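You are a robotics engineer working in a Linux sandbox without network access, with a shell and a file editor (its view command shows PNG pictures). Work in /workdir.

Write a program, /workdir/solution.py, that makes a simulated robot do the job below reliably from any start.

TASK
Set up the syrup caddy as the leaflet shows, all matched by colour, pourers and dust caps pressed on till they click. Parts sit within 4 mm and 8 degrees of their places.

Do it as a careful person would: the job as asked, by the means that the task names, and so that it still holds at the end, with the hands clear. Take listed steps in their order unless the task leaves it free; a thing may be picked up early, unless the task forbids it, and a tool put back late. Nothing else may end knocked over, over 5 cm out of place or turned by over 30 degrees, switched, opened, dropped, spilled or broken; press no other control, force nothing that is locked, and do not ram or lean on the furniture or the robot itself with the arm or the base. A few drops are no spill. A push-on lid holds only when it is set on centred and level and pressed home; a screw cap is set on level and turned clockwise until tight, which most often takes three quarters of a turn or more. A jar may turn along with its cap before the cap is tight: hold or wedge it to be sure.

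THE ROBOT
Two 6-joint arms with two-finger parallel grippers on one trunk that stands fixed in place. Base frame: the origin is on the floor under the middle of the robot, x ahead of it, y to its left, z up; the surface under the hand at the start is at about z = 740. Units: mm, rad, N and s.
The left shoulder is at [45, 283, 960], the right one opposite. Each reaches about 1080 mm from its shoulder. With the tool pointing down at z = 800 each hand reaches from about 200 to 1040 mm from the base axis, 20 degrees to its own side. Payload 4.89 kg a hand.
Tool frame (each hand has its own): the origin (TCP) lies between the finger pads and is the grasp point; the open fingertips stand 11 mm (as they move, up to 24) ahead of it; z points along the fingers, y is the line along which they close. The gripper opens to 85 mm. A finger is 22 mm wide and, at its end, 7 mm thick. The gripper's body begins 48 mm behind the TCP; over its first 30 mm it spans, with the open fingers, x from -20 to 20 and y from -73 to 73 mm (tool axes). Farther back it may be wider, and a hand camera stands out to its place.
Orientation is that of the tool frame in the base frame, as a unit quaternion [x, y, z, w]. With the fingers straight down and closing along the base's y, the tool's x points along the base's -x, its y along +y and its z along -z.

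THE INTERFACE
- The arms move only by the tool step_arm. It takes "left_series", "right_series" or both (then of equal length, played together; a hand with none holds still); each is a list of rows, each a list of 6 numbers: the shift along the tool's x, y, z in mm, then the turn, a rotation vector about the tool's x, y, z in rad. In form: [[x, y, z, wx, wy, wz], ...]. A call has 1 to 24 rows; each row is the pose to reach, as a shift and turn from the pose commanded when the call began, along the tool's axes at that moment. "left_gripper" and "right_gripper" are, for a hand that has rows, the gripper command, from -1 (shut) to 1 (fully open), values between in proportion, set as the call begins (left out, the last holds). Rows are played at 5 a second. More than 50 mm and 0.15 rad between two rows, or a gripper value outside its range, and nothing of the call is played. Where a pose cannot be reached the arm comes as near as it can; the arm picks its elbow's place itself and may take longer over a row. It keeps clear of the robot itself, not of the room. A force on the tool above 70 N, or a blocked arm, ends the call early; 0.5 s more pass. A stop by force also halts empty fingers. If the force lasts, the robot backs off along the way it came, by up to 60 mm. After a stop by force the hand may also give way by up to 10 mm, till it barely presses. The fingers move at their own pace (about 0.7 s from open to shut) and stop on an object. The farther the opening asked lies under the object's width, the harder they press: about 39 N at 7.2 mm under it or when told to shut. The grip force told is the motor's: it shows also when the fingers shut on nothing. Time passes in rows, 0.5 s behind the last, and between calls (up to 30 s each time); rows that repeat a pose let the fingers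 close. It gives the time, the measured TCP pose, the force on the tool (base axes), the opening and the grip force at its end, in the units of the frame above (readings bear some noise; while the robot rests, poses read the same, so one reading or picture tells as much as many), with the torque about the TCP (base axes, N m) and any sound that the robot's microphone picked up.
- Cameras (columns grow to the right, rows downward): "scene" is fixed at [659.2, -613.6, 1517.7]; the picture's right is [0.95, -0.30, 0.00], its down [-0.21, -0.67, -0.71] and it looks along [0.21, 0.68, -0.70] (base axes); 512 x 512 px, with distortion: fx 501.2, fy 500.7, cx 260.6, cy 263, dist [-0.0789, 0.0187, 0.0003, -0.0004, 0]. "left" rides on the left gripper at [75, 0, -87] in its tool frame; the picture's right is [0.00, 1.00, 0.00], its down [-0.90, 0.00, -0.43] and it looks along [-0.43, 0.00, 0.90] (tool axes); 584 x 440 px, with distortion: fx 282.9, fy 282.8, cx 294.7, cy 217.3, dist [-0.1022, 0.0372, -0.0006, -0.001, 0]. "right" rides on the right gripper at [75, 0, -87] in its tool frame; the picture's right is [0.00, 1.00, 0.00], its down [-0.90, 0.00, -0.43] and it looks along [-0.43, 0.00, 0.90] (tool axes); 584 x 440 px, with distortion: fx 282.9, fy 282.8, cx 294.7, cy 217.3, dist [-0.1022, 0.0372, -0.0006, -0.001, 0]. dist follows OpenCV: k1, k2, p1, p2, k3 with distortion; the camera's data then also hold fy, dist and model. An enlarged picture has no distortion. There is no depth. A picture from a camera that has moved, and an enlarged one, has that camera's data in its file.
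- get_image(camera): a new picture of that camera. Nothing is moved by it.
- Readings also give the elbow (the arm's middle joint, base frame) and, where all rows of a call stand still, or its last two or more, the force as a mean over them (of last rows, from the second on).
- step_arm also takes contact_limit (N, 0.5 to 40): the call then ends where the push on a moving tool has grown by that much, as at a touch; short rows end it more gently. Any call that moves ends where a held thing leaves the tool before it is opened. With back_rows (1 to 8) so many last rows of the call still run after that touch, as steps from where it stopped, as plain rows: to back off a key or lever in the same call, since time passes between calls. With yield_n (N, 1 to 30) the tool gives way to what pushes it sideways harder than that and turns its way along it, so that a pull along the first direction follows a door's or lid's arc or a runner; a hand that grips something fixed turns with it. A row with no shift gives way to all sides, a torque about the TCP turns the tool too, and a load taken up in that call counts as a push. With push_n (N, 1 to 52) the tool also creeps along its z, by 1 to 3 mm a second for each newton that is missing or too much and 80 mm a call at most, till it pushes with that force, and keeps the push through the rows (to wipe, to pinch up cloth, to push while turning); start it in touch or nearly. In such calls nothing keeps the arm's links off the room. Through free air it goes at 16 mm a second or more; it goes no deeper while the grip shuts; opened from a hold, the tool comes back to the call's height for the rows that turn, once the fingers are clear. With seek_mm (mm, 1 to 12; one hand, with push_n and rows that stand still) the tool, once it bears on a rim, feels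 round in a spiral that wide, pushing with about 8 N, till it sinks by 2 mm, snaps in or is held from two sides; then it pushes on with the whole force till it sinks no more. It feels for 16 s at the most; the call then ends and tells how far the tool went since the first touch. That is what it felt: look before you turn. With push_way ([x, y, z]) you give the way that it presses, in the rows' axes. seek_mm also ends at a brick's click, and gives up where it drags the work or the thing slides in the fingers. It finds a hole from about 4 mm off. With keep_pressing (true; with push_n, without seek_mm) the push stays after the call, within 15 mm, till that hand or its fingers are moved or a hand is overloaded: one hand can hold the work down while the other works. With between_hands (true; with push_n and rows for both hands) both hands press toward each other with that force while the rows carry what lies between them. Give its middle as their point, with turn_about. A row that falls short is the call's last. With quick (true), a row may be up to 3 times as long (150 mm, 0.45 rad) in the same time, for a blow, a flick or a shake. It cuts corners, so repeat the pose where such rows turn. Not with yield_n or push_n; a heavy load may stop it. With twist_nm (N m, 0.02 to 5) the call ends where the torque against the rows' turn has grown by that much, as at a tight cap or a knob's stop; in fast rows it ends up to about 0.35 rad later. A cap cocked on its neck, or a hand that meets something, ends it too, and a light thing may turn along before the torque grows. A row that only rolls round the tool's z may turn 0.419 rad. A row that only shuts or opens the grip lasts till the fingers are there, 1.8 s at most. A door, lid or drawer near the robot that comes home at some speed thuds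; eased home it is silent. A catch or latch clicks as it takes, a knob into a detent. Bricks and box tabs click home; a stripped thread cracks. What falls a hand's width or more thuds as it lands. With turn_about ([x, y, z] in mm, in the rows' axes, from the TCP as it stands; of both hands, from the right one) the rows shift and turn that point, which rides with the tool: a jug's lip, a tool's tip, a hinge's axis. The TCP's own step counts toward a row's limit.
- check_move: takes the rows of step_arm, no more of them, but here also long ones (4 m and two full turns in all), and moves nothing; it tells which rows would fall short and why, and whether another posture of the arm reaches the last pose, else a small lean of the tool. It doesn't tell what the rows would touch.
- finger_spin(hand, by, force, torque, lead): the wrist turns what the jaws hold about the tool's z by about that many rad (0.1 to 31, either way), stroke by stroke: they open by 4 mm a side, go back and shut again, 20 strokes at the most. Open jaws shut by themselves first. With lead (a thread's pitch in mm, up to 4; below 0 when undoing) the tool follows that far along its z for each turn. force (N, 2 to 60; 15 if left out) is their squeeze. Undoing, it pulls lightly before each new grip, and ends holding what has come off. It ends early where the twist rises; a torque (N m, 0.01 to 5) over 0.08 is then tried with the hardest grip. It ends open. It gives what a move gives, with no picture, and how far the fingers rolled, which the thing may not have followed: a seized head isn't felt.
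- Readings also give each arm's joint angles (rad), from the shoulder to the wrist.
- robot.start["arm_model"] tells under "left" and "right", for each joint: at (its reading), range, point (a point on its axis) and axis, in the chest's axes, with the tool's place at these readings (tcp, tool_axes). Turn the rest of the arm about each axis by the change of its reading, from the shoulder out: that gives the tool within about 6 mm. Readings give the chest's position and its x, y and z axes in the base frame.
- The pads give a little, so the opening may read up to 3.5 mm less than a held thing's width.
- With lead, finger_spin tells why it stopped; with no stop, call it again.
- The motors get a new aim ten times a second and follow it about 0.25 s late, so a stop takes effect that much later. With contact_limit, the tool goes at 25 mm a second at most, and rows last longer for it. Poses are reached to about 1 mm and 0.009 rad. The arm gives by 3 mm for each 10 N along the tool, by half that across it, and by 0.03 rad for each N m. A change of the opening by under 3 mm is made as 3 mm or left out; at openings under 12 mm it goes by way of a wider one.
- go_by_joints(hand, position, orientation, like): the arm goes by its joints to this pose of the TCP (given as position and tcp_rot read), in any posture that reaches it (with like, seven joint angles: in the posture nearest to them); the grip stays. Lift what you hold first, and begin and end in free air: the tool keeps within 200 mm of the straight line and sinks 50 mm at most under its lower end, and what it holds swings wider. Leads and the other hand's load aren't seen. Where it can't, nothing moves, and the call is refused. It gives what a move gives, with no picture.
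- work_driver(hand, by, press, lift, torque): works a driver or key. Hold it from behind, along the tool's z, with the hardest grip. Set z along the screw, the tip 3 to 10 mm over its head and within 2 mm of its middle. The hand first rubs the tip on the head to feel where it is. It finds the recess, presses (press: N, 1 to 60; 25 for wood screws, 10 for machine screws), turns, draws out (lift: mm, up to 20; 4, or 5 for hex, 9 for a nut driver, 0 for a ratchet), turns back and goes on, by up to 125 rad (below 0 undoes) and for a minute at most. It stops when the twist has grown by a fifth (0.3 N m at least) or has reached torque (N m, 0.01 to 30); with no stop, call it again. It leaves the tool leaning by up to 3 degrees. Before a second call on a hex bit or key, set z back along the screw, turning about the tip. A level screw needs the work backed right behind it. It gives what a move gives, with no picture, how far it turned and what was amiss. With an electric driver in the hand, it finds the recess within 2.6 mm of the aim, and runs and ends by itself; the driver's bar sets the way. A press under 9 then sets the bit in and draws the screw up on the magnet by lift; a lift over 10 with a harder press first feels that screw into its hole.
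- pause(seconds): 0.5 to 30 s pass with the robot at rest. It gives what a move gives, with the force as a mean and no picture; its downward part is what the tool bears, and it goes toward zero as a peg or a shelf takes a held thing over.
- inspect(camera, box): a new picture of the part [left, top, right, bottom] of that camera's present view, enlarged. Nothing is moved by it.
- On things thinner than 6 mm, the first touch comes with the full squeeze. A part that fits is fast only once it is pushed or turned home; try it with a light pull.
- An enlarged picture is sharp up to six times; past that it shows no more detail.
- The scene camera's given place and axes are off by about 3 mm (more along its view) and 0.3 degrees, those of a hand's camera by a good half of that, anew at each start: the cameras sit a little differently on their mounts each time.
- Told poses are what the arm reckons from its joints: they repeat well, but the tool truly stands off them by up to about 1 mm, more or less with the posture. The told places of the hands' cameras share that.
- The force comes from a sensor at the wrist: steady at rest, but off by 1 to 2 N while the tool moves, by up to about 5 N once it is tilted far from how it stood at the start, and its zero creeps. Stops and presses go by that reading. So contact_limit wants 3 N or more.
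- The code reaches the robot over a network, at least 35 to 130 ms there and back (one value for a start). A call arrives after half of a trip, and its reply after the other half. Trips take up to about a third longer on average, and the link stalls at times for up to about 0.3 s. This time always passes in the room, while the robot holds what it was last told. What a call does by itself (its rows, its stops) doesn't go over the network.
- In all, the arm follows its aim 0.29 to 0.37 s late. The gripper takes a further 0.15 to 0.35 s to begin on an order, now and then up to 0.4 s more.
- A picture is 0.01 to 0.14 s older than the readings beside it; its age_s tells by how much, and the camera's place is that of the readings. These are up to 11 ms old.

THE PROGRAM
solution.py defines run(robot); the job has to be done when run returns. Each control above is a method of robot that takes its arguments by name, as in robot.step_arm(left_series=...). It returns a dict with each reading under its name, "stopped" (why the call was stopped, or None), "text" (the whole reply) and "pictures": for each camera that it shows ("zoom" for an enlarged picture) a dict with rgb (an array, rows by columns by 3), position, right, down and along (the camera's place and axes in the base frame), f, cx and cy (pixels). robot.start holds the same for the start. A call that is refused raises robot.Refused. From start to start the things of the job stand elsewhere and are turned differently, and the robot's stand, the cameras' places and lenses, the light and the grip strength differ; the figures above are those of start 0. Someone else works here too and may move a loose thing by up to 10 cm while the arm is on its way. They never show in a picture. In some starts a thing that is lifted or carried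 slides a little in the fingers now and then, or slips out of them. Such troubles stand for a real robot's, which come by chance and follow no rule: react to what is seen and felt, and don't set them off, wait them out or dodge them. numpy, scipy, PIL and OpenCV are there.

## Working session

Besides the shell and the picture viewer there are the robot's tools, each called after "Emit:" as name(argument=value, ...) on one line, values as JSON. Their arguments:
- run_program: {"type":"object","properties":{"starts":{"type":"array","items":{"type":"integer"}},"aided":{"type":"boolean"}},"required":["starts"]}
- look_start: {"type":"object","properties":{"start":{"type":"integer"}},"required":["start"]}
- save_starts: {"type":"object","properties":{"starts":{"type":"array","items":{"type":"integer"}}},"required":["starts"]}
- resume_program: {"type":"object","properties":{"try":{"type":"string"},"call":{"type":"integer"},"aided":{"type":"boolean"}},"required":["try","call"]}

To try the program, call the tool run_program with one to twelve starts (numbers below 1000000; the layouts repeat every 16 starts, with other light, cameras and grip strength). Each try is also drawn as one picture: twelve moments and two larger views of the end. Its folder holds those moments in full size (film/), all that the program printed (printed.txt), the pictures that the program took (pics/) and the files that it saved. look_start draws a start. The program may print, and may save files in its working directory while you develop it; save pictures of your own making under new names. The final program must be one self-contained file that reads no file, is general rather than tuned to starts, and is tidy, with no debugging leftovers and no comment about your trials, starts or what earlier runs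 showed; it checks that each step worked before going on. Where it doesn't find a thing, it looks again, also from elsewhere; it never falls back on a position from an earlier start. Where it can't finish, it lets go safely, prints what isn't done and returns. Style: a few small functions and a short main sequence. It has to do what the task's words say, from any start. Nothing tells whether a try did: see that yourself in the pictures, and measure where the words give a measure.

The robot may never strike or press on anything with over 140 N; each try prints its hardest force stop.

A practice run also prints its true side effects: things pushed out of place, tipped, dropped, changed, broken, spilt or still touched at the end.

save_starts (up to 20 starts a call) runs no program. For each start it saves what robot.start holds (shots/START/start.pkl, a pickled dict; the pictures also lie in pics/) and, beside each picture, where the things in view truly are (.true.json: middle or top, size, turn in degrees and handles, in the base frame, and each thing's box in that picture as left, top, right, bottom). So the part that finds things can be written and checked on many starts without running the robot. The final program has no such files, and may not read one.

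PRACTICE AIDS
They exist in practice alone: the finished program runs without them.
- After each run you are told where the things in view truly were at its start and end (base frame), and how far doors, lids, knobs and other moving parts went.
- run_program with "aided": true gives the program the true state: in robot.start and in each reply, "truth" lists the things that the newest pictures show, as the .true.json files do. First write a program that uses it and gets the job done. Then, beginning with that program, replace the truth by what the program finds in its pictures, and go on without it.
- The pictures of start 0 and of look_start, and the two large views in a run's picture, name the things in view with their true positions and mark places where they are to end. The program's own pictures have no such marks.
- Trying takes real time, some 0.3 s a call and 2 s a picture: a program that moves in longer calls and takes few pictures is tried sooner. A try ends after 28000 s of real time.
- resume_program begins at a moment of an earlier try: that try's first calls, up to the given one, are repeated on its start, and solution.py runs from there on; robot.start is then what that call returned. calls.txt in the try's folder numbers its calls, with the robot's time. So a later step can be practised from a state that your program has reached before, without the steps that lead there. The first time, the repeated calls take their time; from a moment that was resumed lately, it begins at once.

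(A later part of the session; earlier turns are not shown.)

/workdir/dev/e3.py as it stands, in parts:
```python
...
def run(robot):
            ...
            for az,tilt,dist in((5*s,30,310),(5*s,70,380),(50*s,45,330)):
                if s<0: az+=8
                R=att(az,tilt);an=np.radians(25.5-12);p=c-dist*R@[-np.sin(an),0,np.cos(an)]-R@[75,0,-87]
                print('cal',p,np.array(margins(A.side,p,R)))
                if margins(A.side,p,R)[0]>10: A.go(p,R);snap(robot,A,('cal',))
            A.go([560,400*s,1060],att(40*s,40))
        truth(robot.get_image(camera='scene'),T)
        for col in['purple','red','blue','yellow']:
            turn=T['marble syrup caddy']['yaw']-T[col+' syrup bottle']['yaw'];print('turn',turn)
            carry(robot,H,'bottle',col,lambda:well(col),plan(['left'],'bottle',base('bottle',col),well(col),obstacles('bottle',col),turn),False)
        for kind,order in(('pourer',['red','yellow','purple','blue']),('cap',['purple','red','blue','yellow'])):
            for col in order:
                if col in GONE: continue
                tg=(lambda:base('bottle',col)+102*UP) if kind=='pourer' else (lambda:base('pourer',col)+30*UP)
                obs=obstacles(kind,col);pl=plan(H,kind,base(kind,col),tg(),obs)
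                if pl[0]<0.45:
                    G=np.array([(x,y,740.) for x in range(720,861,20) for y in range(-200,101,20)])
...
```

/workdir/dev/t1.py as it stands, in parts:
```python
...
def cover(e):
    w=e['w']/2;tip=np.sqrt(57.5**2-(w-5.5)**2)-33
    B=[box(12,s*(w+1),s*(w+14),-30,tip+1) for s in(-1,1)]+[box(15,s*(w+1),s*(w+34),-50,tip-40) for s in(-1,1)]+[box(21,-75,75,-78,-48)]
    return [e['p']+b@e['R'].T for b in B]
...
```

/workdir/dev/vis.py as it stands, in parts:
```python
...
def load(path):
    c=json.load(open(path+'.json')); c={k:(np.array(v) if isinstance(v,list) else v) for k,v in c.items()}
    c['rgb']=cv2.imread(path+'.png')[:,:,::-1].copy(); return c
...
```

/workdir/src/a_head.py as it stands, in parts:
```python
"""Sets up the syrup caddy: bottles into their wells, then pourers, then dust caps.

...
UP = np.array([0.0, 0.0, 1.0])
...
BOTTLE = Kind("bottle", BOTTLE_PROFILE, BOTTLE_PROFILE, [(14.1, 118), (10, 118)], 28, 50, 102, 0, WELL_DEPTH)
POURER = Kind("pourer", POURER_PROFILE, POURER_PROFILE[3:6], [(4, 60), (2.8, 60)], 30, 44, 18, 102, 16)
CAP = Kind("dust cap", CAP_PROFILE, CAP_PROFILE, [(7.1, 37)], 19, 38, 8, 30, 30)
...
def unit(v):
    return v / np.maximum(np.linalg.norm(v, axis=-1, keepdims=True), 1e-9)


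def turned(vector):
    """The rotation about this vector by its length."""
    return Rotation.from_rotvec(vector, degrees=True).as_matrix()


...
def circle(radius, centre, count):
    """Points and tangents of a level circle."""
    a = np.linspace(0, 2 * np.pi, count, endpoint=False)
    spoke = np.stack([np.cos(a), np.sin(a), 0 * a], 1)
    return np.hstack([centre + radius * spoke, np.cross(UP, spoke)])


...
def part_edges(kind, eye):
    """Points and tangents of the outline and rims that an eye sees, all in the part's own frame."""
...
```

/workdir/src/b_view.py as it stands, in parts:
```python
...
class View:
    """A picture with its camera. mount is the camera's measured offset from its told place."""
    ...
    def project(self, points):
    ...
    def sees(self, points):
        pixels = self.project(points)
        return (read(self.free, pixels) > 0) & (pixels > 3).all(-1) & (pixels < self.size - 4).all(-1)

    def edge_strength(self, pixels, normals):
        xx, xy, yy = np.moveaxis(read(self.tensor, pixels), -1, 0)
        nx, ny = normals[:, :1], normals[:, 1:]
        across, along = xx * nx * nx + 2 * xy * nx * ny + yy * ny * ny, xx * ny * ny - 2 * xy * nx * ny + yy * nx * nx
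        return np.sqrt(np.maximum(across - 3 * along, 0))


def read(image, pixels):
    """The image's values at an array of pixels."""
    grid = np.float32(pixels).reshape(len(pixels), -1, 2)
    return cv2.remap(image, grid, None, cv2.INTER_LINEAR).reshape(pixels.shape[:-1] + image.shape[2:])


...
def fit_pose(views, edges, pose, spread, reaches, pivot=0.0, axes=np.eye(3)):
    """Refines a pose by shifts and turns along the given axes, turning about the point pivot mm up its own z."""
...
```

```bash
cd /workdir; cat dev/t1.py; cat dev/showlog.py; cat dev/mont.py; nproc; free -g
```

```text
import pickle,time,sys
exec(open('../src/a_head.py').read()+open('../src/b_view.py').read())
np.set_printoptions(precision=2,suppress=True,linewidth=200)
def box(x,y0,y1,z0,z1): return np.array(list(product((-x,x),(y0,y1),(z0,z1))),float)
def cover(e):
    w=e['w']/2;tip=np.sqrt(57.5**2-(w-5.5)**2)-33
    B=[box(12,s*(w+1),s*(w+14),-30,tip+1) for s in(-1,1)]+[box(15,s*(w+1),s*(w+34),-50,tip-40) for s in(-1,1)]+[box(21,-75,75,-78,-48)]
    return [e['p']+b@e['R'].T for b in B]
def caddy(e):
    t=e['T']['marble syrup caddy'];return np.array(t['centre'])+17*UP,turned((t['yaw']+90)*UP)
if __name__=='__main__':
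  M={}
  for i in (1,2,3,5,6,7):
    L=pickle.load(open(f'../runs/010_start{i}/log.pkl','rb'))
    for side in('left','right'):
        E=[e for e in L if e['side']==side and e['tag'][0] in('cal','survey')]
        t=time.time();V=[View(e['pic'],covered=cover(e)) for e in E];c=caddy(E[0])
        m,c2,sh=fit_mount(V,(c[0]+[3,-3,0],c[1]));M[i,side]=m
        s=''
        for e in E:
            (p,R),q=fit_pose([View(e['pic'],m,cover(e))],caddy_edges,c2,[10,10,10,0,0,5],(4,2,1));s+=' %s %.2f'%(p-c2[0],q)
        print(i,side[0],m,c2[0]-c[0],'%.2f %.2f'%(heading_of(c2[1][:,0])-heading_of(c[1][:,0]),sh),s,'%.1f'%(time.time()-t))
  pickle.dump(M,open('mounts.pkl','wb'))
import pickle,sys,cv2,numpy as np
L=pickle.load(open(sys.argv[1]+'/log.pkl','rb'));sc=float(sys.argv[2]);cols=int(sys.argv[3])
ims=[]
for a in sys.argv[4:]:
    e=L[int(a[:-1])];im=e['zoom' if a[-1]=='z' else 'pic']['rgb'][:,:,::-1]
    im=cv2.resize(im,(int(584*sc),int(440*sc)),interpolation=cv2.INTER_AREA);cv2.putText(im,a+' '+' '.join(e['tag']),(3,14),0,.45,(0,255,0),1);ims.append(im)
if not ims: print([(i,*e['tag']) for i,e in enumerate(L)]);sys.exit()
while len(ims)%cols: ims.append(ims[0]*0)
cv2.imwrite('/workdir/pics/a.png',np.vstack([np.hstack(ims[i:i+cols]) for i in range(0,len(ims),cols)]))
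import sys,cv2,numpy as np
out,cols,scale=sys.argv[1],int(sys.argv[2]),float(sys.argv[3])
ims=[cv2.imread(f) for f in sys.argv[4:]]
ims=[cv2.resize(i,None,fx=scale,fy=scale,interpolation=cv2.INTER_AREA if scale<1 else cv2.INTER_CUBIC) for i in ims]
h=max(i.shape[0] for i in ims);w=max(i.shape[1] for i in ims)
rows=(len(ims)+cols-1)//cols
M=np.zeros((rows*h,cols*w,3),np.uint8)
for k,i in enumerate(ims):
    cv2.putText(i,sys.argv[4+k].split('/')[-1][:-4],(3,14),0,.5,(0,255,0),1)
    M[k//cols*h:k//cols*h+i.shape[0],k%cols*w:k%cols*w+i.shape[1]]=i
cv2.imwrite(out,M)
2
               total        used        free      shared  buff/cache   available
Mem:               3           0           3           0           0           3
Swap:              0           0           0
```

View /workdir/start0/pics/000_scene.png

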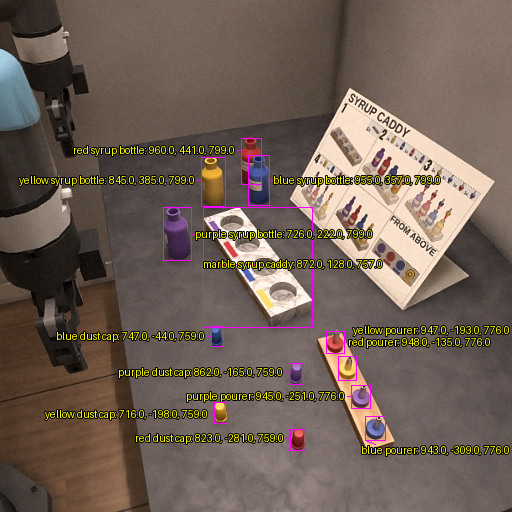

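```bash
cd /workdir; python dev/showlog.py runs/010_start1 1 1; python dev/showlog.py runs/010_start1 0.8 3 0p 1p 2p 6p 7p 10p 10z 11z 12z; ls runs/010_start1 runs/010_start1/pics | head -40
```

```text
[(0, 'home'), (1, 'survey'), (2, 'cal'), (3, 'cal'), (4, 'cal'), (5, 'home'), (6, 'survey'), (7, 'cal'), (8, 'cal'), (9, 'hover', 'bottle', 'purple'), (10, 'held', 'bottle', 'purple'), (11, 'target', 'bottle', 'purple'), (12, 'last', 'bottle', 'purple'), (13, 'after', 'bottle', 'purple'), (14, 'hover', 'bottle', 'red'), (15, 'held', 'bottle', 'red'), (16, 'target', 'bottle', 'red'), (17, 'last', 'bottle', 'red'), (18, 'after', 'bottle', 'red'), (19, 'hover', 'bottle', 'blue'), (20, 'held', 'bottle', 'blue'), (21, 'target', 'bottle', 'blue'), (22, 'last', 'bottle', 'blue'), (23, 'after', 'bottle', 'blue'), (24, 'hover', 'bottle', 'yellow'), (25, 'held', 'bottle', 'yellow'), (26, 'target', 'bottle', 'yellow'), (27, 'last', 'bottle', 'yellow'), (28, 'after', 'bottle', 'yellow'), (29, 'hover', 'pourer', 'red'), (30, 'held', 'pourer', 'red'), (31, 'target', 'pourer', 'red'), (32, 'last', 'pourer', 'red'), (33, 'after', 'pourer', 'red'), (34, 'hover', 'pourer', 'yellow'), (35, 'held', 'pourer', 'yellow'), (36, 'target', 'pourer', 'yellow'), (37, 'last', 'pourer', 'yellow'), (38, 'after', 'pourer', 'yellow'), (39, 'hover', 'pourer', 'purple'), (40, 'held', 'pourer', 'purple'), (41, 'target', 'pourer', 'purple'), (42, 'last', 'pourer', 'purple'), (43, 'after', 'pourer', 'purple'), (44, 'hover', 'pourer', 'blue'), (45, 'held', 'pourer', 'blue'), (46, 'target', 'pourer', 'blue'), (47, 'last', 'pourer', 'blue'), (48, 'after', 'pourer', 'blue'), (49, 'hover', 'cap', 'purple'), (50, 'held', 'cap', 'purple'), (51, 'target', 'cap', 'purple'), (52, 'last', 'cap', 'purple'), (53, 'after',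 'cap', 'purple'), (54, 'hover', 'cap', 'red'), (55, 'held', 'cap', 'red'), (56, 'target', 'cap', 'red'), (57, 'last', 'cap', 'red'), (58, 'after', 'cap', 'red'), (59, 'hover', 'cap', 'blue'), (60, 'held', 'cap', 'blue'), (61, 'target', 'cap', 'blue'), (62, 'last', 'cap', 'blue'), (63, 'after', 'cap', 'blue'), (64, 'hover', 'cap', 'yellow'), (65, 'held', 'cap', 'yellow'), (66, 'target', 'cap', 'yellow'), (67, 'last', 'cap', 'yellow'), (68, 'after', 'cap', 'yellow')]
runs/010_start1:
calls.txt
film
film.png
log.pkl
pics
printed.txt
solution.py

runs/010_start1/pics:
000_left.json
000_left.png
000_right.json
000_right.png
000_scene.json
000_scene.png
002_left.json
002_left.png
005_left.json
005_left.png
007_left.json
007_left.png
009_left.json
009_left.png
012_left.json
012_left.png
016_right.json
016_right.png
018_right.json
018_right.png
020_right.json
020_right.png
023_right.json
023_right.png
025_scene.json
025_scene.png
028_left.json
028_left.png
029_zoom.json
029_zoom.pngTraceback (most recent call last):
  File "/workdir/dev/showlog.py", line 5, in <module>
    e=L[int(a[:-1])];im=e['zoom' if a[-1]=='z' else 'pic']['rgb'][:,:,::-1]
                        ~~~~~~~~~~~~~~~~~~~~~~~~~~~~~~~~~~^^^^^^^
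TypeError: 'NoneType' object is not subscriptable
```

```bash
cd /workdir; python dev/showlog.py runs/010_start1 0.8 3 0p 1p 2p 6p 9p 9z 10p 10z 11z 12p 29z 30z
```

```text
(no output)
```

View /workdir/pics/a.png

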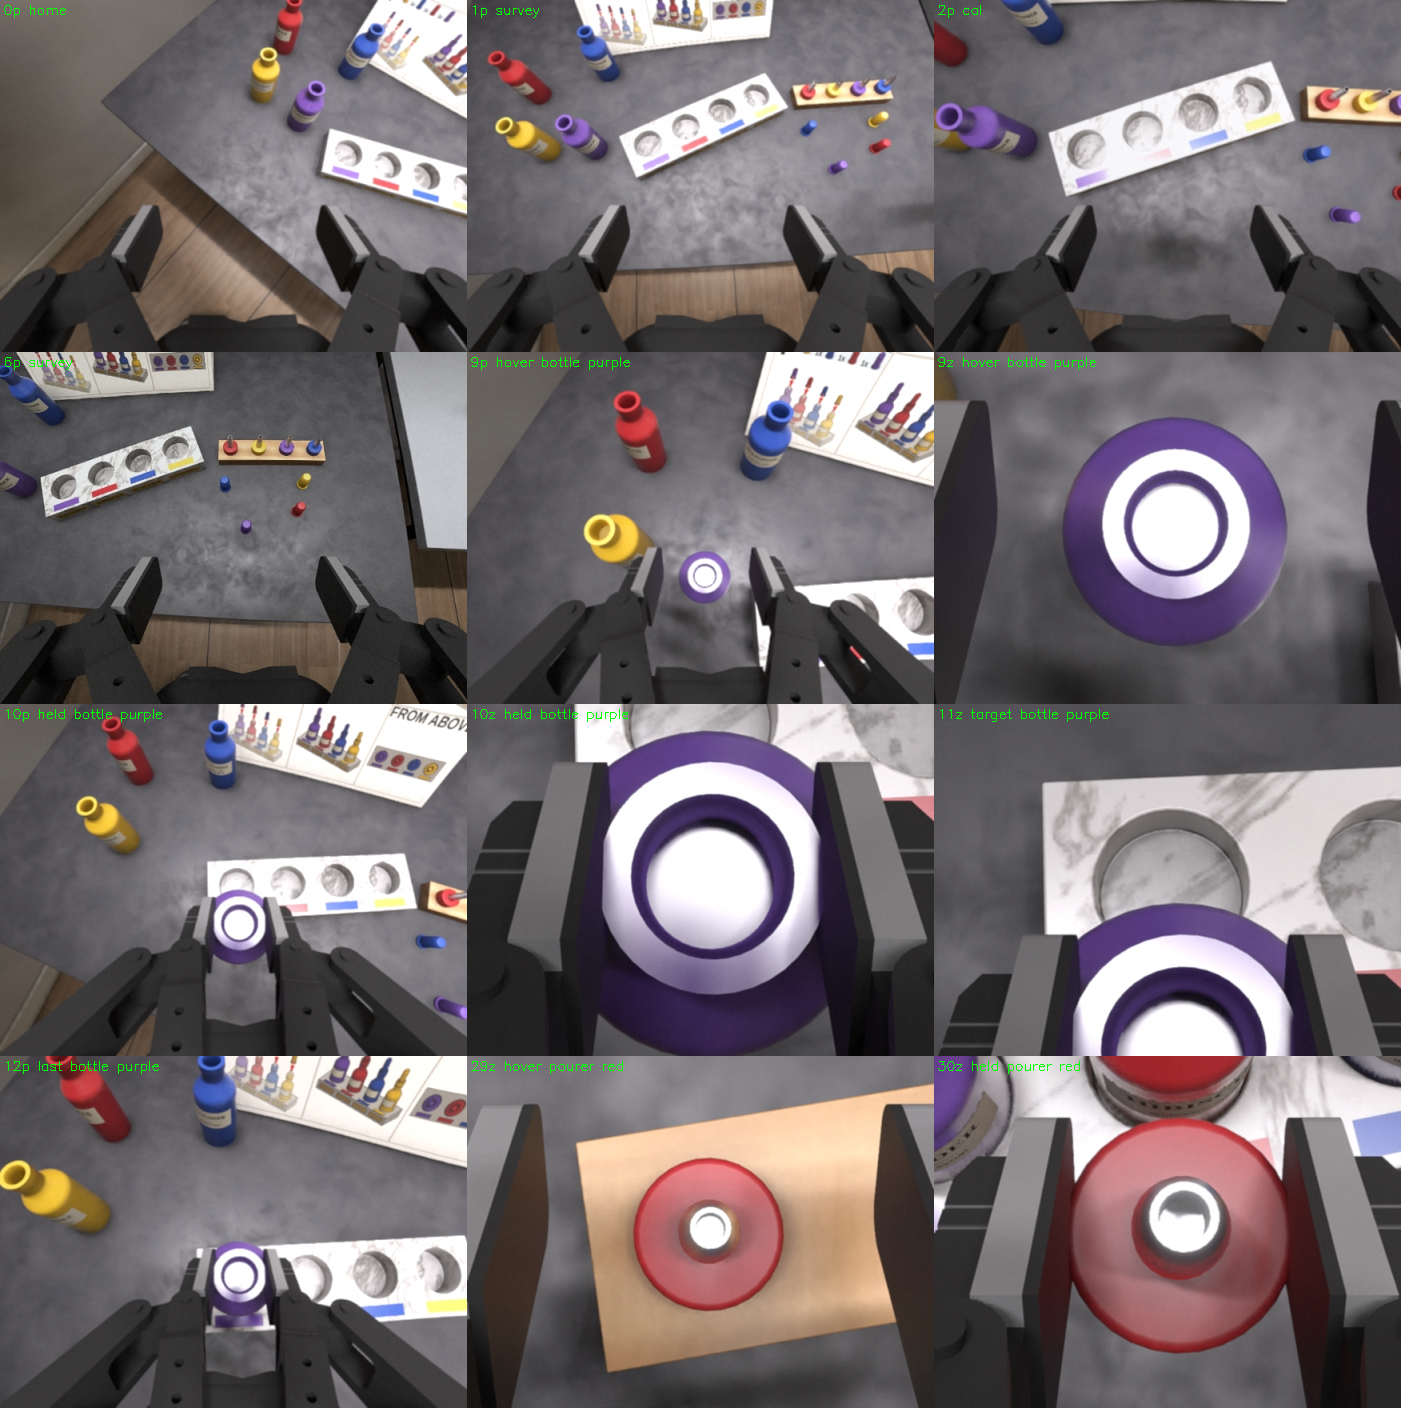

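```bash
cd /workdir/dev; cat > t2.py <<'EOF'
import sys
exec(open('t1.py').read().split("if __name__")[0])
M=pickle.load(open('mounts.pkl','rb'))
KN={'bottle':(BOTTLE,'syrup bottle'),'pourer':(POURER,'pourer'),'cap':(CAP,'dust cap')}
def true(e,kind,col):
    K,n=KN[kind];t=e['T'][col+' '+n];return np.array(t['centre'])-K.height/2*UP,t
def draw(view,edges,pose,col=(0,255,0),im=None):
    im=np.uint8(view.rgb[:,:,::-1]).copy() if im is None else im
    p,R=pose;rows=edges((view.p-p)@R);P=p+rows[:,:3]@R.T;P=P[view.sees(P)]
    for u,v in view.project(P): cv2.circle(im,(int(round(u*4)),int(round(v*4))),4,col,-1,cv2.LINE_AA,2)
    return im
def sheet(ims,cols,sc=.6,name='a'):
    ims=[cv2.resize(i,(int(584*sc),int(440*sc)),interpolation=cv2.INTER_AREA) for i in ims]
    while len(ims)%cols: ims.append(ims[0]*0)
    cv2.imwrite(f'/workdir/pics/{name}.png',np.vstack([np.hstack(ims[i:i+cols]) for i in range(0,len(ims),cols)]))
if __name__=='__main__':
  rng=np.random.default_rng(0);ims=[]
  for i in (1,2,3,5,6,7):
    L=pickle.load(open(f'../runs/010_start{i}/log.pkl','rb'));out={}
    for e in L:
        if e['tag'][0]!='hover': continue
        _,kind,col=e['tag'];K=KN[kind][0];b,t=true(e,kind,col)
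        v=View(e['zoom'],M[i,e['side']],cover(e));ed=lambda eye:part_edges(K,eye)
        t0=time.time();(p,R),sh=fit_pose([v],ed,(b+np.r_[rng.uniform(-4,4,2),0],np.eye(3)),[10,10,0,0,0,0],(7,2,1,.5))
        out.setdefault(kind,[]).append('%s%s %.2f'%(e['side'][0],(p-b)[:2],sh))
        if col=='red': ims.append(draw(v,ed,(p,R)))
    for k in out: print(i,k,*out[k],'%.2f'%(time.time()-t0))
  sheet(ims,4)
EOF
python t2.py; python - <<'EOF'
import pickle
L=pickle.load(open('/workdir/runs/010_start1/log.pkl','rb'))
print(L[9]['T']['red pourer']);print({k:v for k,v in L[9]['zoom'].items() if k!='rgb'})
EOF
```

```text
1 bottle l[ 0.57 -0.11] 0.92 l[0.02 0.39] 0.58 l[-0.08 -0.44] 0.83 l[0.31 0.45] 0.65 0.04
1 pourer l[-0.32 -0.5 ] 0.40 r[-0.77 -1.28] 0.43 r[-1.08 -0.24] 0.46 r[-0.57 -0.82] 0.50 0.04
1 cap r[-0.73 -1.01] 0.94 l[-0.13 -0.6 ] 0.91 r[-0.41 -1.3 ] 0.94 r[-1.28 -1.16] 0.94 0.04
2 bottle l[0.13 0.49] 0.84 l[-0.01  0.66] 0.82 l[0.19 0.25] 0.88 l[-0.2   0.45] 0.90 0.04
2 pourer l[-0.49  0.9 ] 0.39 r[-0.08 -1.03] 0.38 r[-0.36 -0.54] 0.41 l[0.11 0.78] 0.26 r[-0.01 -0.65] 0.32 0.04
2 cap l[0.45 0.37] 0.88 l[0.58 1.17] 0.85 r[ 0.15 -0.78] 0.85 l[0.61 1.08] 0.96 0.04
3 bottle l[-0.3  -0.01] 0.95 l[-0.23  0.34] 0.84 l[-0.19  0.64] 0.74 l[-1.06  0.51] 0.81 0.04
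3 pourer r[ 0.28 -0.33] 0.48 r[ 0.3  -0.81] 0.40 r[ 0.48 -0.21] 0.44 l[-0.69 -0.11] 0.30 r[ 0.33 -0.74] 0.38 0.04
3 cap l[-0.74  0.55] 0.85 l[0.05 0.09] 0.94 r[ 0.9  -0.26] 0.89 r[ 0.64 -0.93] 0.92 0.04
5 bottle l[ 0.38 -1.36] 0.93 l[ 0.49 -0.63] 0.88 l[-0.06 -0.58] 0.80 l[ 0.26 -0.65] 0.86 0.04
5 pourer r[ 0.54 -0.78] 0.47 r[ 1.07 -0.99] 0.54 r[ 0.58 -0.02] 0.40 0.04
5 cap l[ 0.56 -1.26] 0.90 l[-0.69 -0.81] 0.90 l[-0.37 -0.83] 0.88 0.04
6 bottle l[ 0.59 -1.15] 0.82 l[ 1.11 -0.97] 0.65 l[ 0.28 -0.57] 0.79 l[ 0.34 -0.71] 0.75 0.04
6 pourer r[ 1.39 -0.82] 0.36 r[ 0.33 -0.31] 0.37 r[ 0.5 -0.8] 0.46 r[ 0.34 -0.95] 0.46 0.04
6 cap l[ 0.63 -0.38] 0.98 r[ 1.02 -0.42] 0.87 r[ 0.68 -0.5 ] 0.92 r[0.64 0.02] 0.92 0.04
7 bottle l[0.73 0.1 ] 0.94 l[0.86 0.29] 0.91 l[-0.11  0.16] 0.91 l[-0.04  0.68] 0.69 0.04
7 pourer r[ 0.4  -1.58] 0.29 r[ 0.01 -1.56] 0.44 l[0.31 0.16] 0.29 r[ 0.01 -1.09] 0.33 0.04
7 cap l[0.57 0.14] 0.88 r[ 0.64 -1.29] 0.89 l[0.22 0.34] 0.92 0.04
{'name': 'red pourer', 'centre': [911.0, -104.0, 776.0], 'size': [30.0, 30.0, 60.0], 'yaw': -87.0, 'tilt': 0, 'foot_top_z': [746.0, 806.0]}
{'position': array([ 811.1,  344. , 1051.6]), 'right': array([ 3.621e-01, -9.321e-01, -4.000e-04]), 'down': array([-0.9018, -0.3502, -0.253 ]), 'along': array([ 0.2358,  0.092 , -0.9675]), 'f': 1221.7, 'cx': 290.2, 'cy': -55.1, 'age_s': 0.043}
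```

View /workdir/pics/a.png

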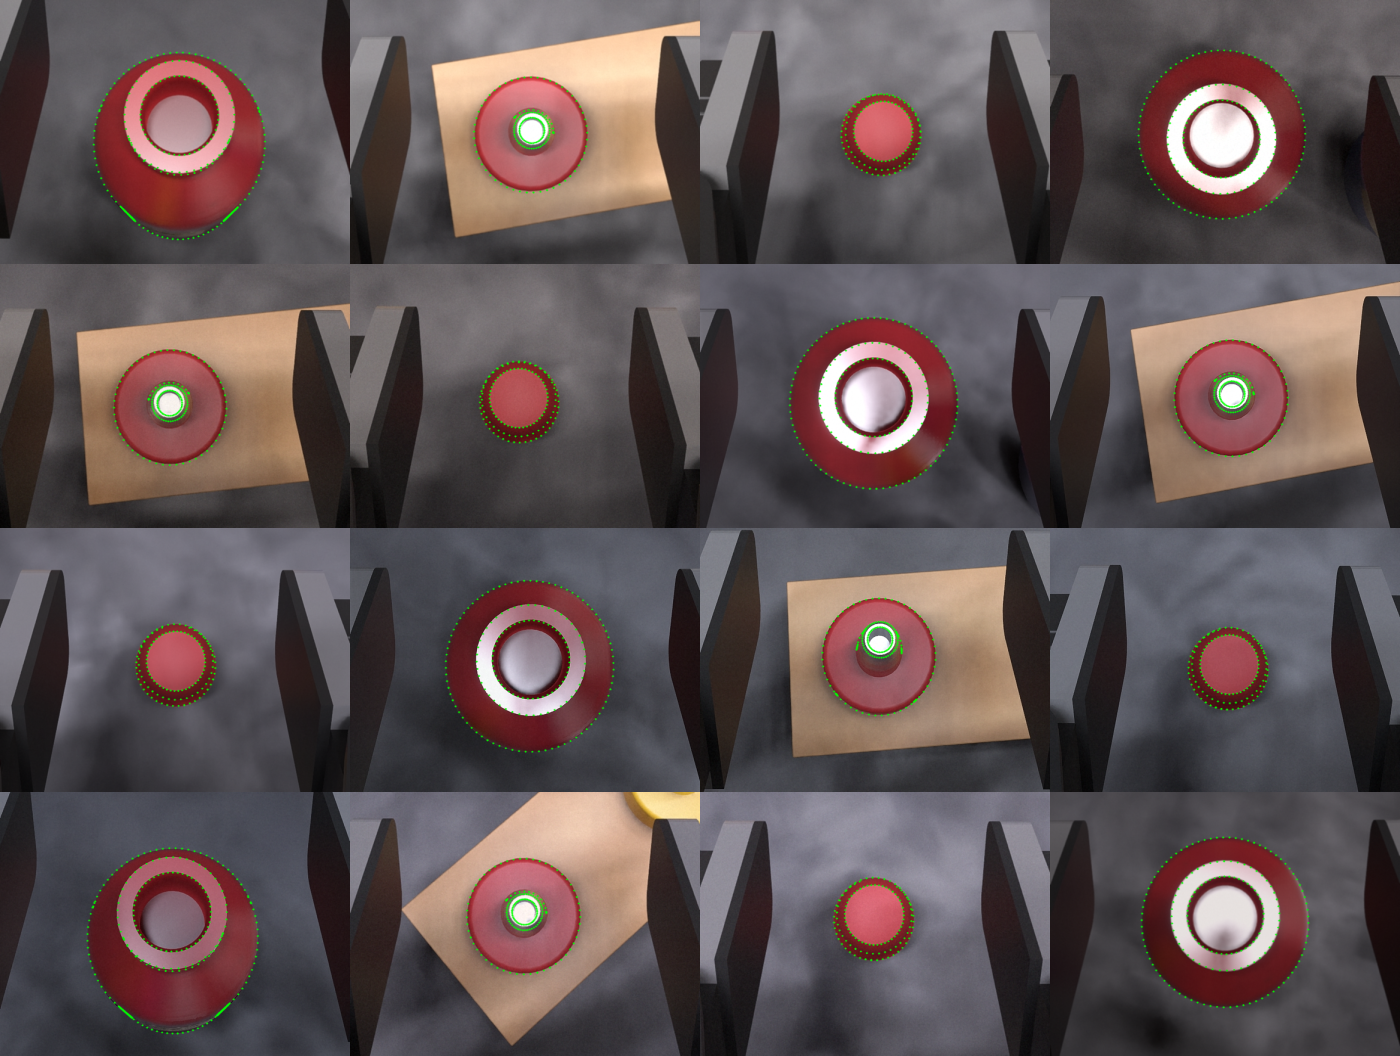

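```bash
cd /workdir/dev; cat > t3.py <<'EOF'
exec(open('t2.py').read().split("if __name__")[0])
def tip(w): return np.sqrt(57.5**2-(w/2-5.5)**2)-33
def nominal(e,K): return e['p']+e['R']@[-11,0,tip(K.width)]-K.grip*UP
if __name__=='__main__':
  ims=[]
  for i in (1,2,3,5,6,7):
    L=pickle.load(open(f'../runs/010_start{i}/log.pkl','rb'));out={}
    for e in L:
        if e['tag'][0]!='held' or e['w']<5: continue
        _,kind,col=e['tag'];K=KN[kind][0];b,t=true(e,kind,col)
        v=View(e['zoom'],M[i,e['side']],cover(e));ed=lambda eye:part_edges(K,eye)
        n=nominal(e,K)
        t0=time.time();(p,R),sh=fit_pose([v],ed,(n,np.eye(3)),[5,5,2,3,3,0],(5,2,1,.5,.3),K.grip+5)
        out.setdefault(kind,[]).append('%s%s%s t%s %.2f'%(e['side'][0],(p-b).round(1),(p-n).round(1),np.degrees(R[:2,2]).round(1),sh))
        if col=='blue' and i<3: ims.append(draw(v,ed,(p,R)))
    for k in out: print(i,k,*out[k][:3])
  sheet(ims,3,1)
EOF
python t3.py
```

```text
Traceback (most recent call last):
  File "/workdir/dev/t3.py", line 1, in <module>
    exec(open('t2.py').read().split("if __name__")[0])
    ~~~~^^^^^^^^^^^^^^^^^^^^^^^^^^^^^^^^^^^^^^^^^^^^^^
  File "<string>", line 2
    exec(open('t1.py').read().split("
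                                    ^
SyntaxError: unterminated string literal (detected at line 2)
```

View /workdir/pics/a.png

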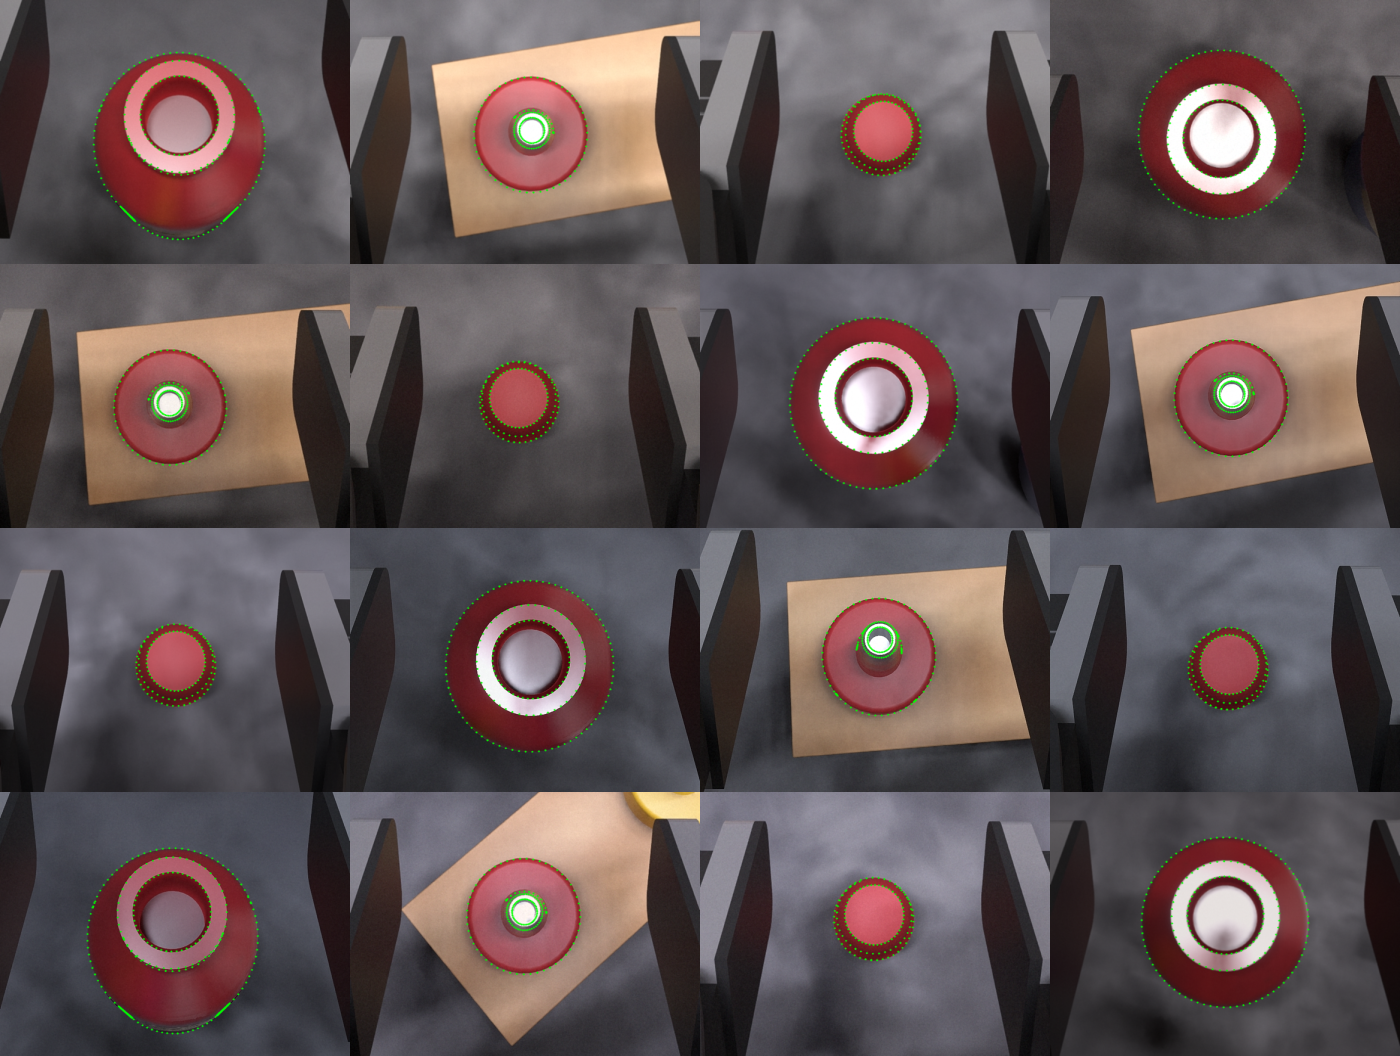

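```bash
cd /workdir/dev; cat > lib.py <<'EOF'
import pickle,time,sys,glob
exec(''.join(open(f).read() for f in sorted(glob.glob('/workdir/src/*.py'))))
np.set_printoptions(precision=2,suppress=True,linewidth=220)
def _box(x,y0,y1,z0,z1): return np.array(list(product((-x,x),(y0,y1),(z0,z1))),float)
def _tip(w): return np.sqrt(57.5**2-(w/2-5.5)**2)-33
def cover(e):
    w=e['w']/2;tip=_tip(e['w'])
    B=[_box(12,s*(w+1),s*(w+14),-30,tip+1) for s in(-1,1)]+[_box(15,s*(w+1),s*(w+34),-50,tip-40) for s in(-1,1)]+[_box(21,-75,75,-78,-48)]
    return [e['p']+b@e['R'].T for b in B]
def tcaddy(e):
    t=e['T']['marble syrup caddy'];return np.array(t['centre'])+17*UP,turned((t['yaw']+90)*UP)
M=pickle.load(open('/workdir/dev/mounts.pkl','rb'))
KN={'bottle':(BOTTLE,'syrup bottle'),'pourer':(POURER,'pourer'),'cap':(CAP,'dust cap')}
def true(e,kind,col):
    K,n=KN[kind];t=e['T'][col+' '+n];return np.array(t['centre'])-K.height/2*UP,t
def nominal(e,K): return e['p']+e['R']@[-11,0,_tip(K.width)]-K.grip*UP
def draw(view,edges,pose,col=(0,255,0),im=None):
    im=np.uint8(view.rgb[:,:,::-1]).copy() if im is None else im
    p,R=pose;rows=edges((view.p-p)@R);P=p+rows[:,:3]@R.T;P=P[view.sees(P)]
    for u,v in view.project(P): cv2.circle(im,(int(round(u*4)),int(round(v*4))),3,col,-1,cv2.LINE_AA,2)
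    return im
def sheet(ims,cols,sc=.6,name='a'):
    ims=[cv2.resize(i,(int(584*sc),int(440*sc)),interpolation=cv2.INTER_AREA) for i in ims]
    while len(ims)%cols: ims.append(ims[0]*0)
    cv2.imwrite(f'/workdir/pics/{name}.png',np.vstack([np.hstack(ims[i:i+cols]) for i in range(0,len(ims),cols)]))
def load(i): return pickle.load(open(f'/workdir/runs/010_start{i}/log.pkl','rb'))
EOF
cat > t3.py <<'EOF'
from lib import *
ims=[]
for i in (1,2,3,5,6,7):
    L=load(i);out={}
    for e in L:
        if e['tag'][0]!='held' or e['w']<5: continue
        _,kind,col=e['tag'];K=KN[kind][0];b,t=true(e,kind,col)
        v=View(e['zoom'],M[i,e['side']],cover(e));ed=lambda eye:part_edges(K,eye)
        n=nominal(e,K)
        t0=time.time();(p,R),sh=fit_pose([v],ed,(n,np.eye(3)),[5,5,2,3,3,0],(5,2,1,.5,.3),K.grip+5)
        out.setdefault(kind,[]).append('%s%s%s t%s %.2f'%(e['side'][0],(p-b).round(1),(p-n).round(1),np.degrees(R[:2,2]).round(1),sh))
        if col=='blue' and i<3: ims.append(draw(v,ed,(p,R)))
    for k in out: print(i,k,*out[k][:3])
sheet(ims,3,1)
EOF
python t3.py
```

```text
1 bottle l[-0.9 -0.7  1.2][-1.  -0.3  1.3] t[0.9 0.1] 0.86 l[1.7 1.6 0.8][1.9 1.8 1.8] t[-0.9 -0.7] 0.81 l[-0.6 -1.1  1.5][-0.7 -1.7  1.6] t[0.4 0.7] 0.88
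1 pourer l[-0.5  0.  -5.9][ 0.3 -0.5 -5.5] t[0.2 0.2] 0.35 r[ 0.1 -0.8  0.5][-0.4 -1.2  0.6] t[-0.7  0.2] 0.53 r[-0.1 -2.   0.1][ 0.7 -1.4  0.2] t[-0.8  0.8] 0.52
1 cap r[ 0.2 -0.9 -0.3][-0.7 -1.5 -1. ] t[ 0.6 -0. ] 0.86 l[ 0.2  0.1 -0.6][ 0.6 -0.1 -1.2] t[-0.1 -0.1] 0.96 r[-0.5 -1.  -0.2][-0.1 -1.5 -0.2] t[0.3 0. ] 0.90
2 bottle l[-0.9  0.2  1.2][-1.1  0.5  1.2] t[ 0.6 -0. ] 0.88 l[-1.2  2.   1. ][-0.6  1.6  1.7] t[ 0.4 -0.4] 0.77 l[-1.3  0.1  1.1][-1.1  1.   1.4] t[ 0.8 -0.3] 0.89
2 pourer l[ 0.5  0.6 -0.8][ 0.1  0.4 -0.6] t[-0.9 -0.3] 0.49 r[ 0.4 -1.7 -1.3][ 0.5 -1.2 -0.8] t[-1.   0.4] 0.50 r[ 0.7 -1.3 -0.4][ 0.8 -1.2 -0. ] t[-0.8  0.3] 0.54
2 cap l[-0.6  0.4 -0.7][-0.3  0.2 -0.8] t[ 0.3 -0.1] 0.86 l[-0.4  1.  -0.5][ 0.2  0.4 -0.8] t[ 0.5 -0.1] 0.85 r[ 0.1 -1.1 -1. ][-0.8 -1.2 -1.3] t[-0.1  0.2] 0.83
3 bottle l[-1.3 -0.6  1.6][-1.7 -1.   1.8] t[0.8 0.8] 0.89 l[-0.8 -1.3  1.7][-0.7 -0.9  2. ] t[0.5 0.6] 0.88 l[-2.2  0.2  1.8][-1.4  0.9  2. ] t[ 0.8 -0.3] 0.88
3 pourer r[ 1.  -1.  -0.6][ 1.8 -0.1 -0.2] t[-1.   0.2] 0.53 r[ 1.6 -0.9  0.2][ 1.6 -0.2  0. ] t[-1.1  0.2] 0.56 r[-0.4 -0.4 -6. ][ 0.5 -0.  -5.8] t[ 0.8 -0.2] 0.32
3 cap l[-0.2  0.6 -0.9][-0.7  0.3 -0.5] t[0.7 0.2] 0.89 l[-0.7  0.4 -0.7][ 0.   0.3 -0.1] t[0.2 0.2] 0.92 r[ 0.3 -0.4 -0.2][ 1.2  0.2 -0.2] t[ 0.6 -0.1] 0.96
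5 bottle l[-0.7 -0.9  1.7][-0.5 -1.3  2.1] t[0.5 0.3] 0.88 l[-1.1 -0.6  2.1][-0.8 -0.6  2. ] t[ 0.6 -0. ] 0.87 l[-1.3 -1.6  2.8][-1.3 -1.7  2. ] t[0.7 0.5] 0.89
5 pourer r[1.6 0.2 0.3][0.9 0.  0.2] t[-1.  0.] 0.49 r[ 1.5 -0.1  0.7][1.8 0.4 0.2] t[-1.  -0.3] 0.51 r[ 1.2 -0.7  0.2][ 0.8 -0.8  0.2] t[-1.   0.9] 0.52
5 cap l[-0.  -0.8 -0. ][ 0.1 -1.2 -0.5] t[-0.4 -0.1] 0.89 l[ 0.3 -1.1 -0.4][-0.6 -0.8 -0.4] t[ 0.6 -0.3] 0.85 l[-0.1 -1.4  0.4][-0.1 -0.7 -0.1] t[ 0.7 -0. ] 0.78
6 bottle l[-1.2 -0.9  1.4][-1.4 -0.6  1.3] t[ 0.6 -0.2] 0.89 l[ 0.7 -0.6  1.2][ 1.1 -1.3  0.5] t[-0.8  0.2] 0.89 l[-0.2 -0.8  1.5][-1.2 -1.3  1. ] t[0.3 0. ] 0.89
6 pourer r[ 2.   0.4 -0.6][ 2.6 -0.1 -0.3] t[-1.2 -0.1] 0.46 r[ 2.3  0.3 -0.3][ 1.6 -0.4 -0.4] t[-1.3 -0.1] 0.56 r[ 2.1 -0.2  0.5][ 1.6 -0.2  0.2] t[-1.   0.4] 0.44
6 cap l[-0.  -0.7 -1.1][ 1.8 -0.5 -1.5] t[-0.6  0.5] 0.83 r[ 0.4 -0.4 -1.2][ 0.5 -0.4 -0.4] t[0.6 0.1] 0.92 r[ 1.6 -0.6 -0.7][ 0.5 -0.2 -0.4] t[0.1 0.2] 0.91
7 bottle l[1.  1.  0.5][0.9 0.8 0.4] t[-0.4 -0.2] 0.83 l[ 1.6 -0.2  0.6][ 0.6 -0.5  0.7] t[-0.3  0.2] 0.84 l[2.3 1.2 0.7][2.3 0.7 1. ] t[-1.  -0.3] 0.84
7 pourer r[-0.1 -1.5 -1.1][ 0.1 -1.9 -0.6] t[0.7 0.8] 0.52 r[ 1.5 -1.4 -0.8][ 2.  -1.6 -0.6] t[-1.3  0.3] 0.50 l[ 1.  -0.2 -1.9][ 1.2  0.3 -1.5] t[-1.1  0.1] 0.45
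7 cap l[ 0.4  0.3 -0.9][ 0.7  0.5 -0.8] t[0.1 0.2] 0.73 r[ 0.6 -1.4 -0.6][ 1.3 -1.7 -1.2] t[-0.2  0.1] 0.89
```

View /workdir/pics/a.png

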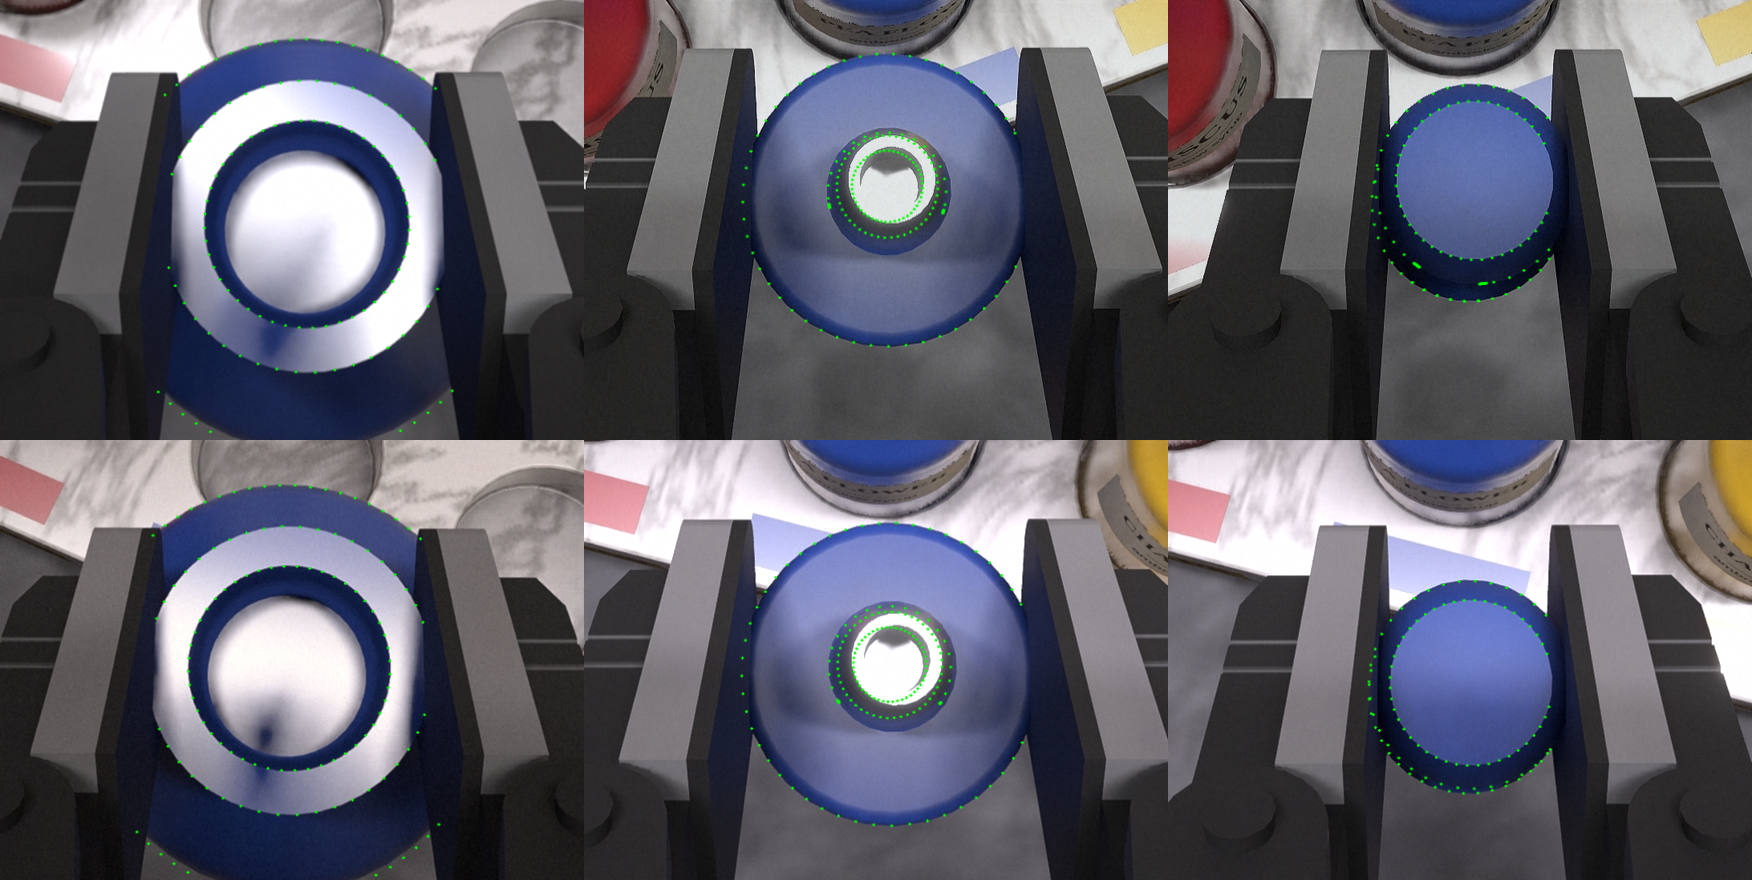

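```bash
cd /workdir/dev; cat > t4.py <<'EOF'
from lib import *
import matplotlib; matplotlib.use('Agg'); import matplotlib.pyplot as plt
POURER.profile[-1]=(3.45,60);POURER.rims=[(3.45,60),(2.4,60)]
C={'bottle':[(14.1,118),(10,118),(26,80),(10,102)],'pourer':[(3.45,60),(15,29),(6,30)],'cap':[(7.1,37),(9.2,33.2),(11.4,2.5)]}
fig,ax=plt.subplots(3,4,figsize=(16,10));acc={}
for i in (1,2,3,5,6,7):
    for e in load(i):
        if e['tag'][0] not in('held','hover') or e['w']<5: continue
        _,kind,col=e['tag'];K=KN[kind][0];b,t=true(e,kind,col)
        v=View(e['zoom'],M[i,e['side']],cover(e));ed=lambda eye:part_edges(K,eye)
        (p,R),sh=fit_pose([v],ed,(b,np.eye(3)),[5,5,0,.3,.3,0],(5,2,1,.5,.3),K.grip+5)
        for k,(r,h) in enumerate(C[kind]):
            ring=circle(1,0*UP,90)[:,:3];rs=r+np.linspace(-2,2,161)
            P=p+(ring[:,None]*rs[:,None]+h*UP)@R.T;px=v.project(P);n=unit(px[:,-1]-px[:,0])
            s=v.edge_strength(px,n)[v.sees(P[:,80])]
            acc.setdefault((kind,k,e['tag'][0]),[]).append(np.median(s,0))
for (kind,k,tag),a in acc.items():
    r,h=C[kind][k];rs=r+np.linspace(-2,2,161);A=ax[list(C).index(kind),k];m=np.mean(a,0);A.plot(rs,m,label=tag);A.set_title(f'{kind} h{h}');A.grid(True);A.legend()
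    pk=[j for j in range(1,160) if m[j]>m[j-1] and m[j]>=m[j+1] and m[j]>.3*m.max()];print(kind,h,tag,rs[pk])
plt.tight_layout();plt.savefig('../pics/a.png',dpi=70)
EOF
python t4.py
```

```text
Traceback (most recent call last):
  File "/workdir/dev/t4.py", line 2, in <module>
    import matplotlib; matplotlib.use('Agg'); import matplotlib.pyplot as plt
    ^^^^^^^^^^^^^^^^^
ModuleNotFoundError: No module named 'matplotlib'
```

```bash
cd /workdir/dev; sed -i '/matplotlib/d; s/^fig,ax=.*;acc={}/acc={}/; /^plt\./d; s/;A=ax\[list(C).index(kind),k\];m=np.mean(a,0);A.plot.*$/;m=np.mean(a,0)/; s/print(kind,h,tag,rs\[pk\])/print(kind,h,tag,rs[pk],m[pk])/' t4.py; python t4.py
```

```text
bottle 118 hover [14.28] [28.49]
bottle 118 hover [10.12] [31.25]
bottle 80 hover [26.] [6.94]
bottle 102 hover [ 8.45  9.07 10.7  11.18] [ 6.62 16.68 11.41 11.05]
bottle 118 held [14.22] [21.61]
bottle 118 held [10.15] [29.41]
bottle 80 held [26.1] [8.63]
bottle 102 held [8.3  8.38 8.45 8.97] [4.63 4.62 4.68 9.42]
pourer 60 hover [2.6  3.45] [13.41 26.71]
pourer 29 hover [13.8  14.95] [ 7.15 13.4 ]
pourer 30 hover [4.3  4.4  4.6  6.18] [2.73 2.67 2.36 5.09]
pourer 60 held [2.53 3.45] [20.35 29.36]
pourer 29 held [13.82 14.97] [ 6.28 11.37]
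pourer 30 held [6.05] [5.32]
cap 37 hover [7.02] [14.43]
cap 33.2 hover [9.25] [4.2]
cap 2.5 hover [11.48] [9.38]
cap 37 held [7.05] [19.12]
cap 33.2 held [7.45 9.22] [6.65 5.44]
cap 2.5 held [11.3] [5.73]
```

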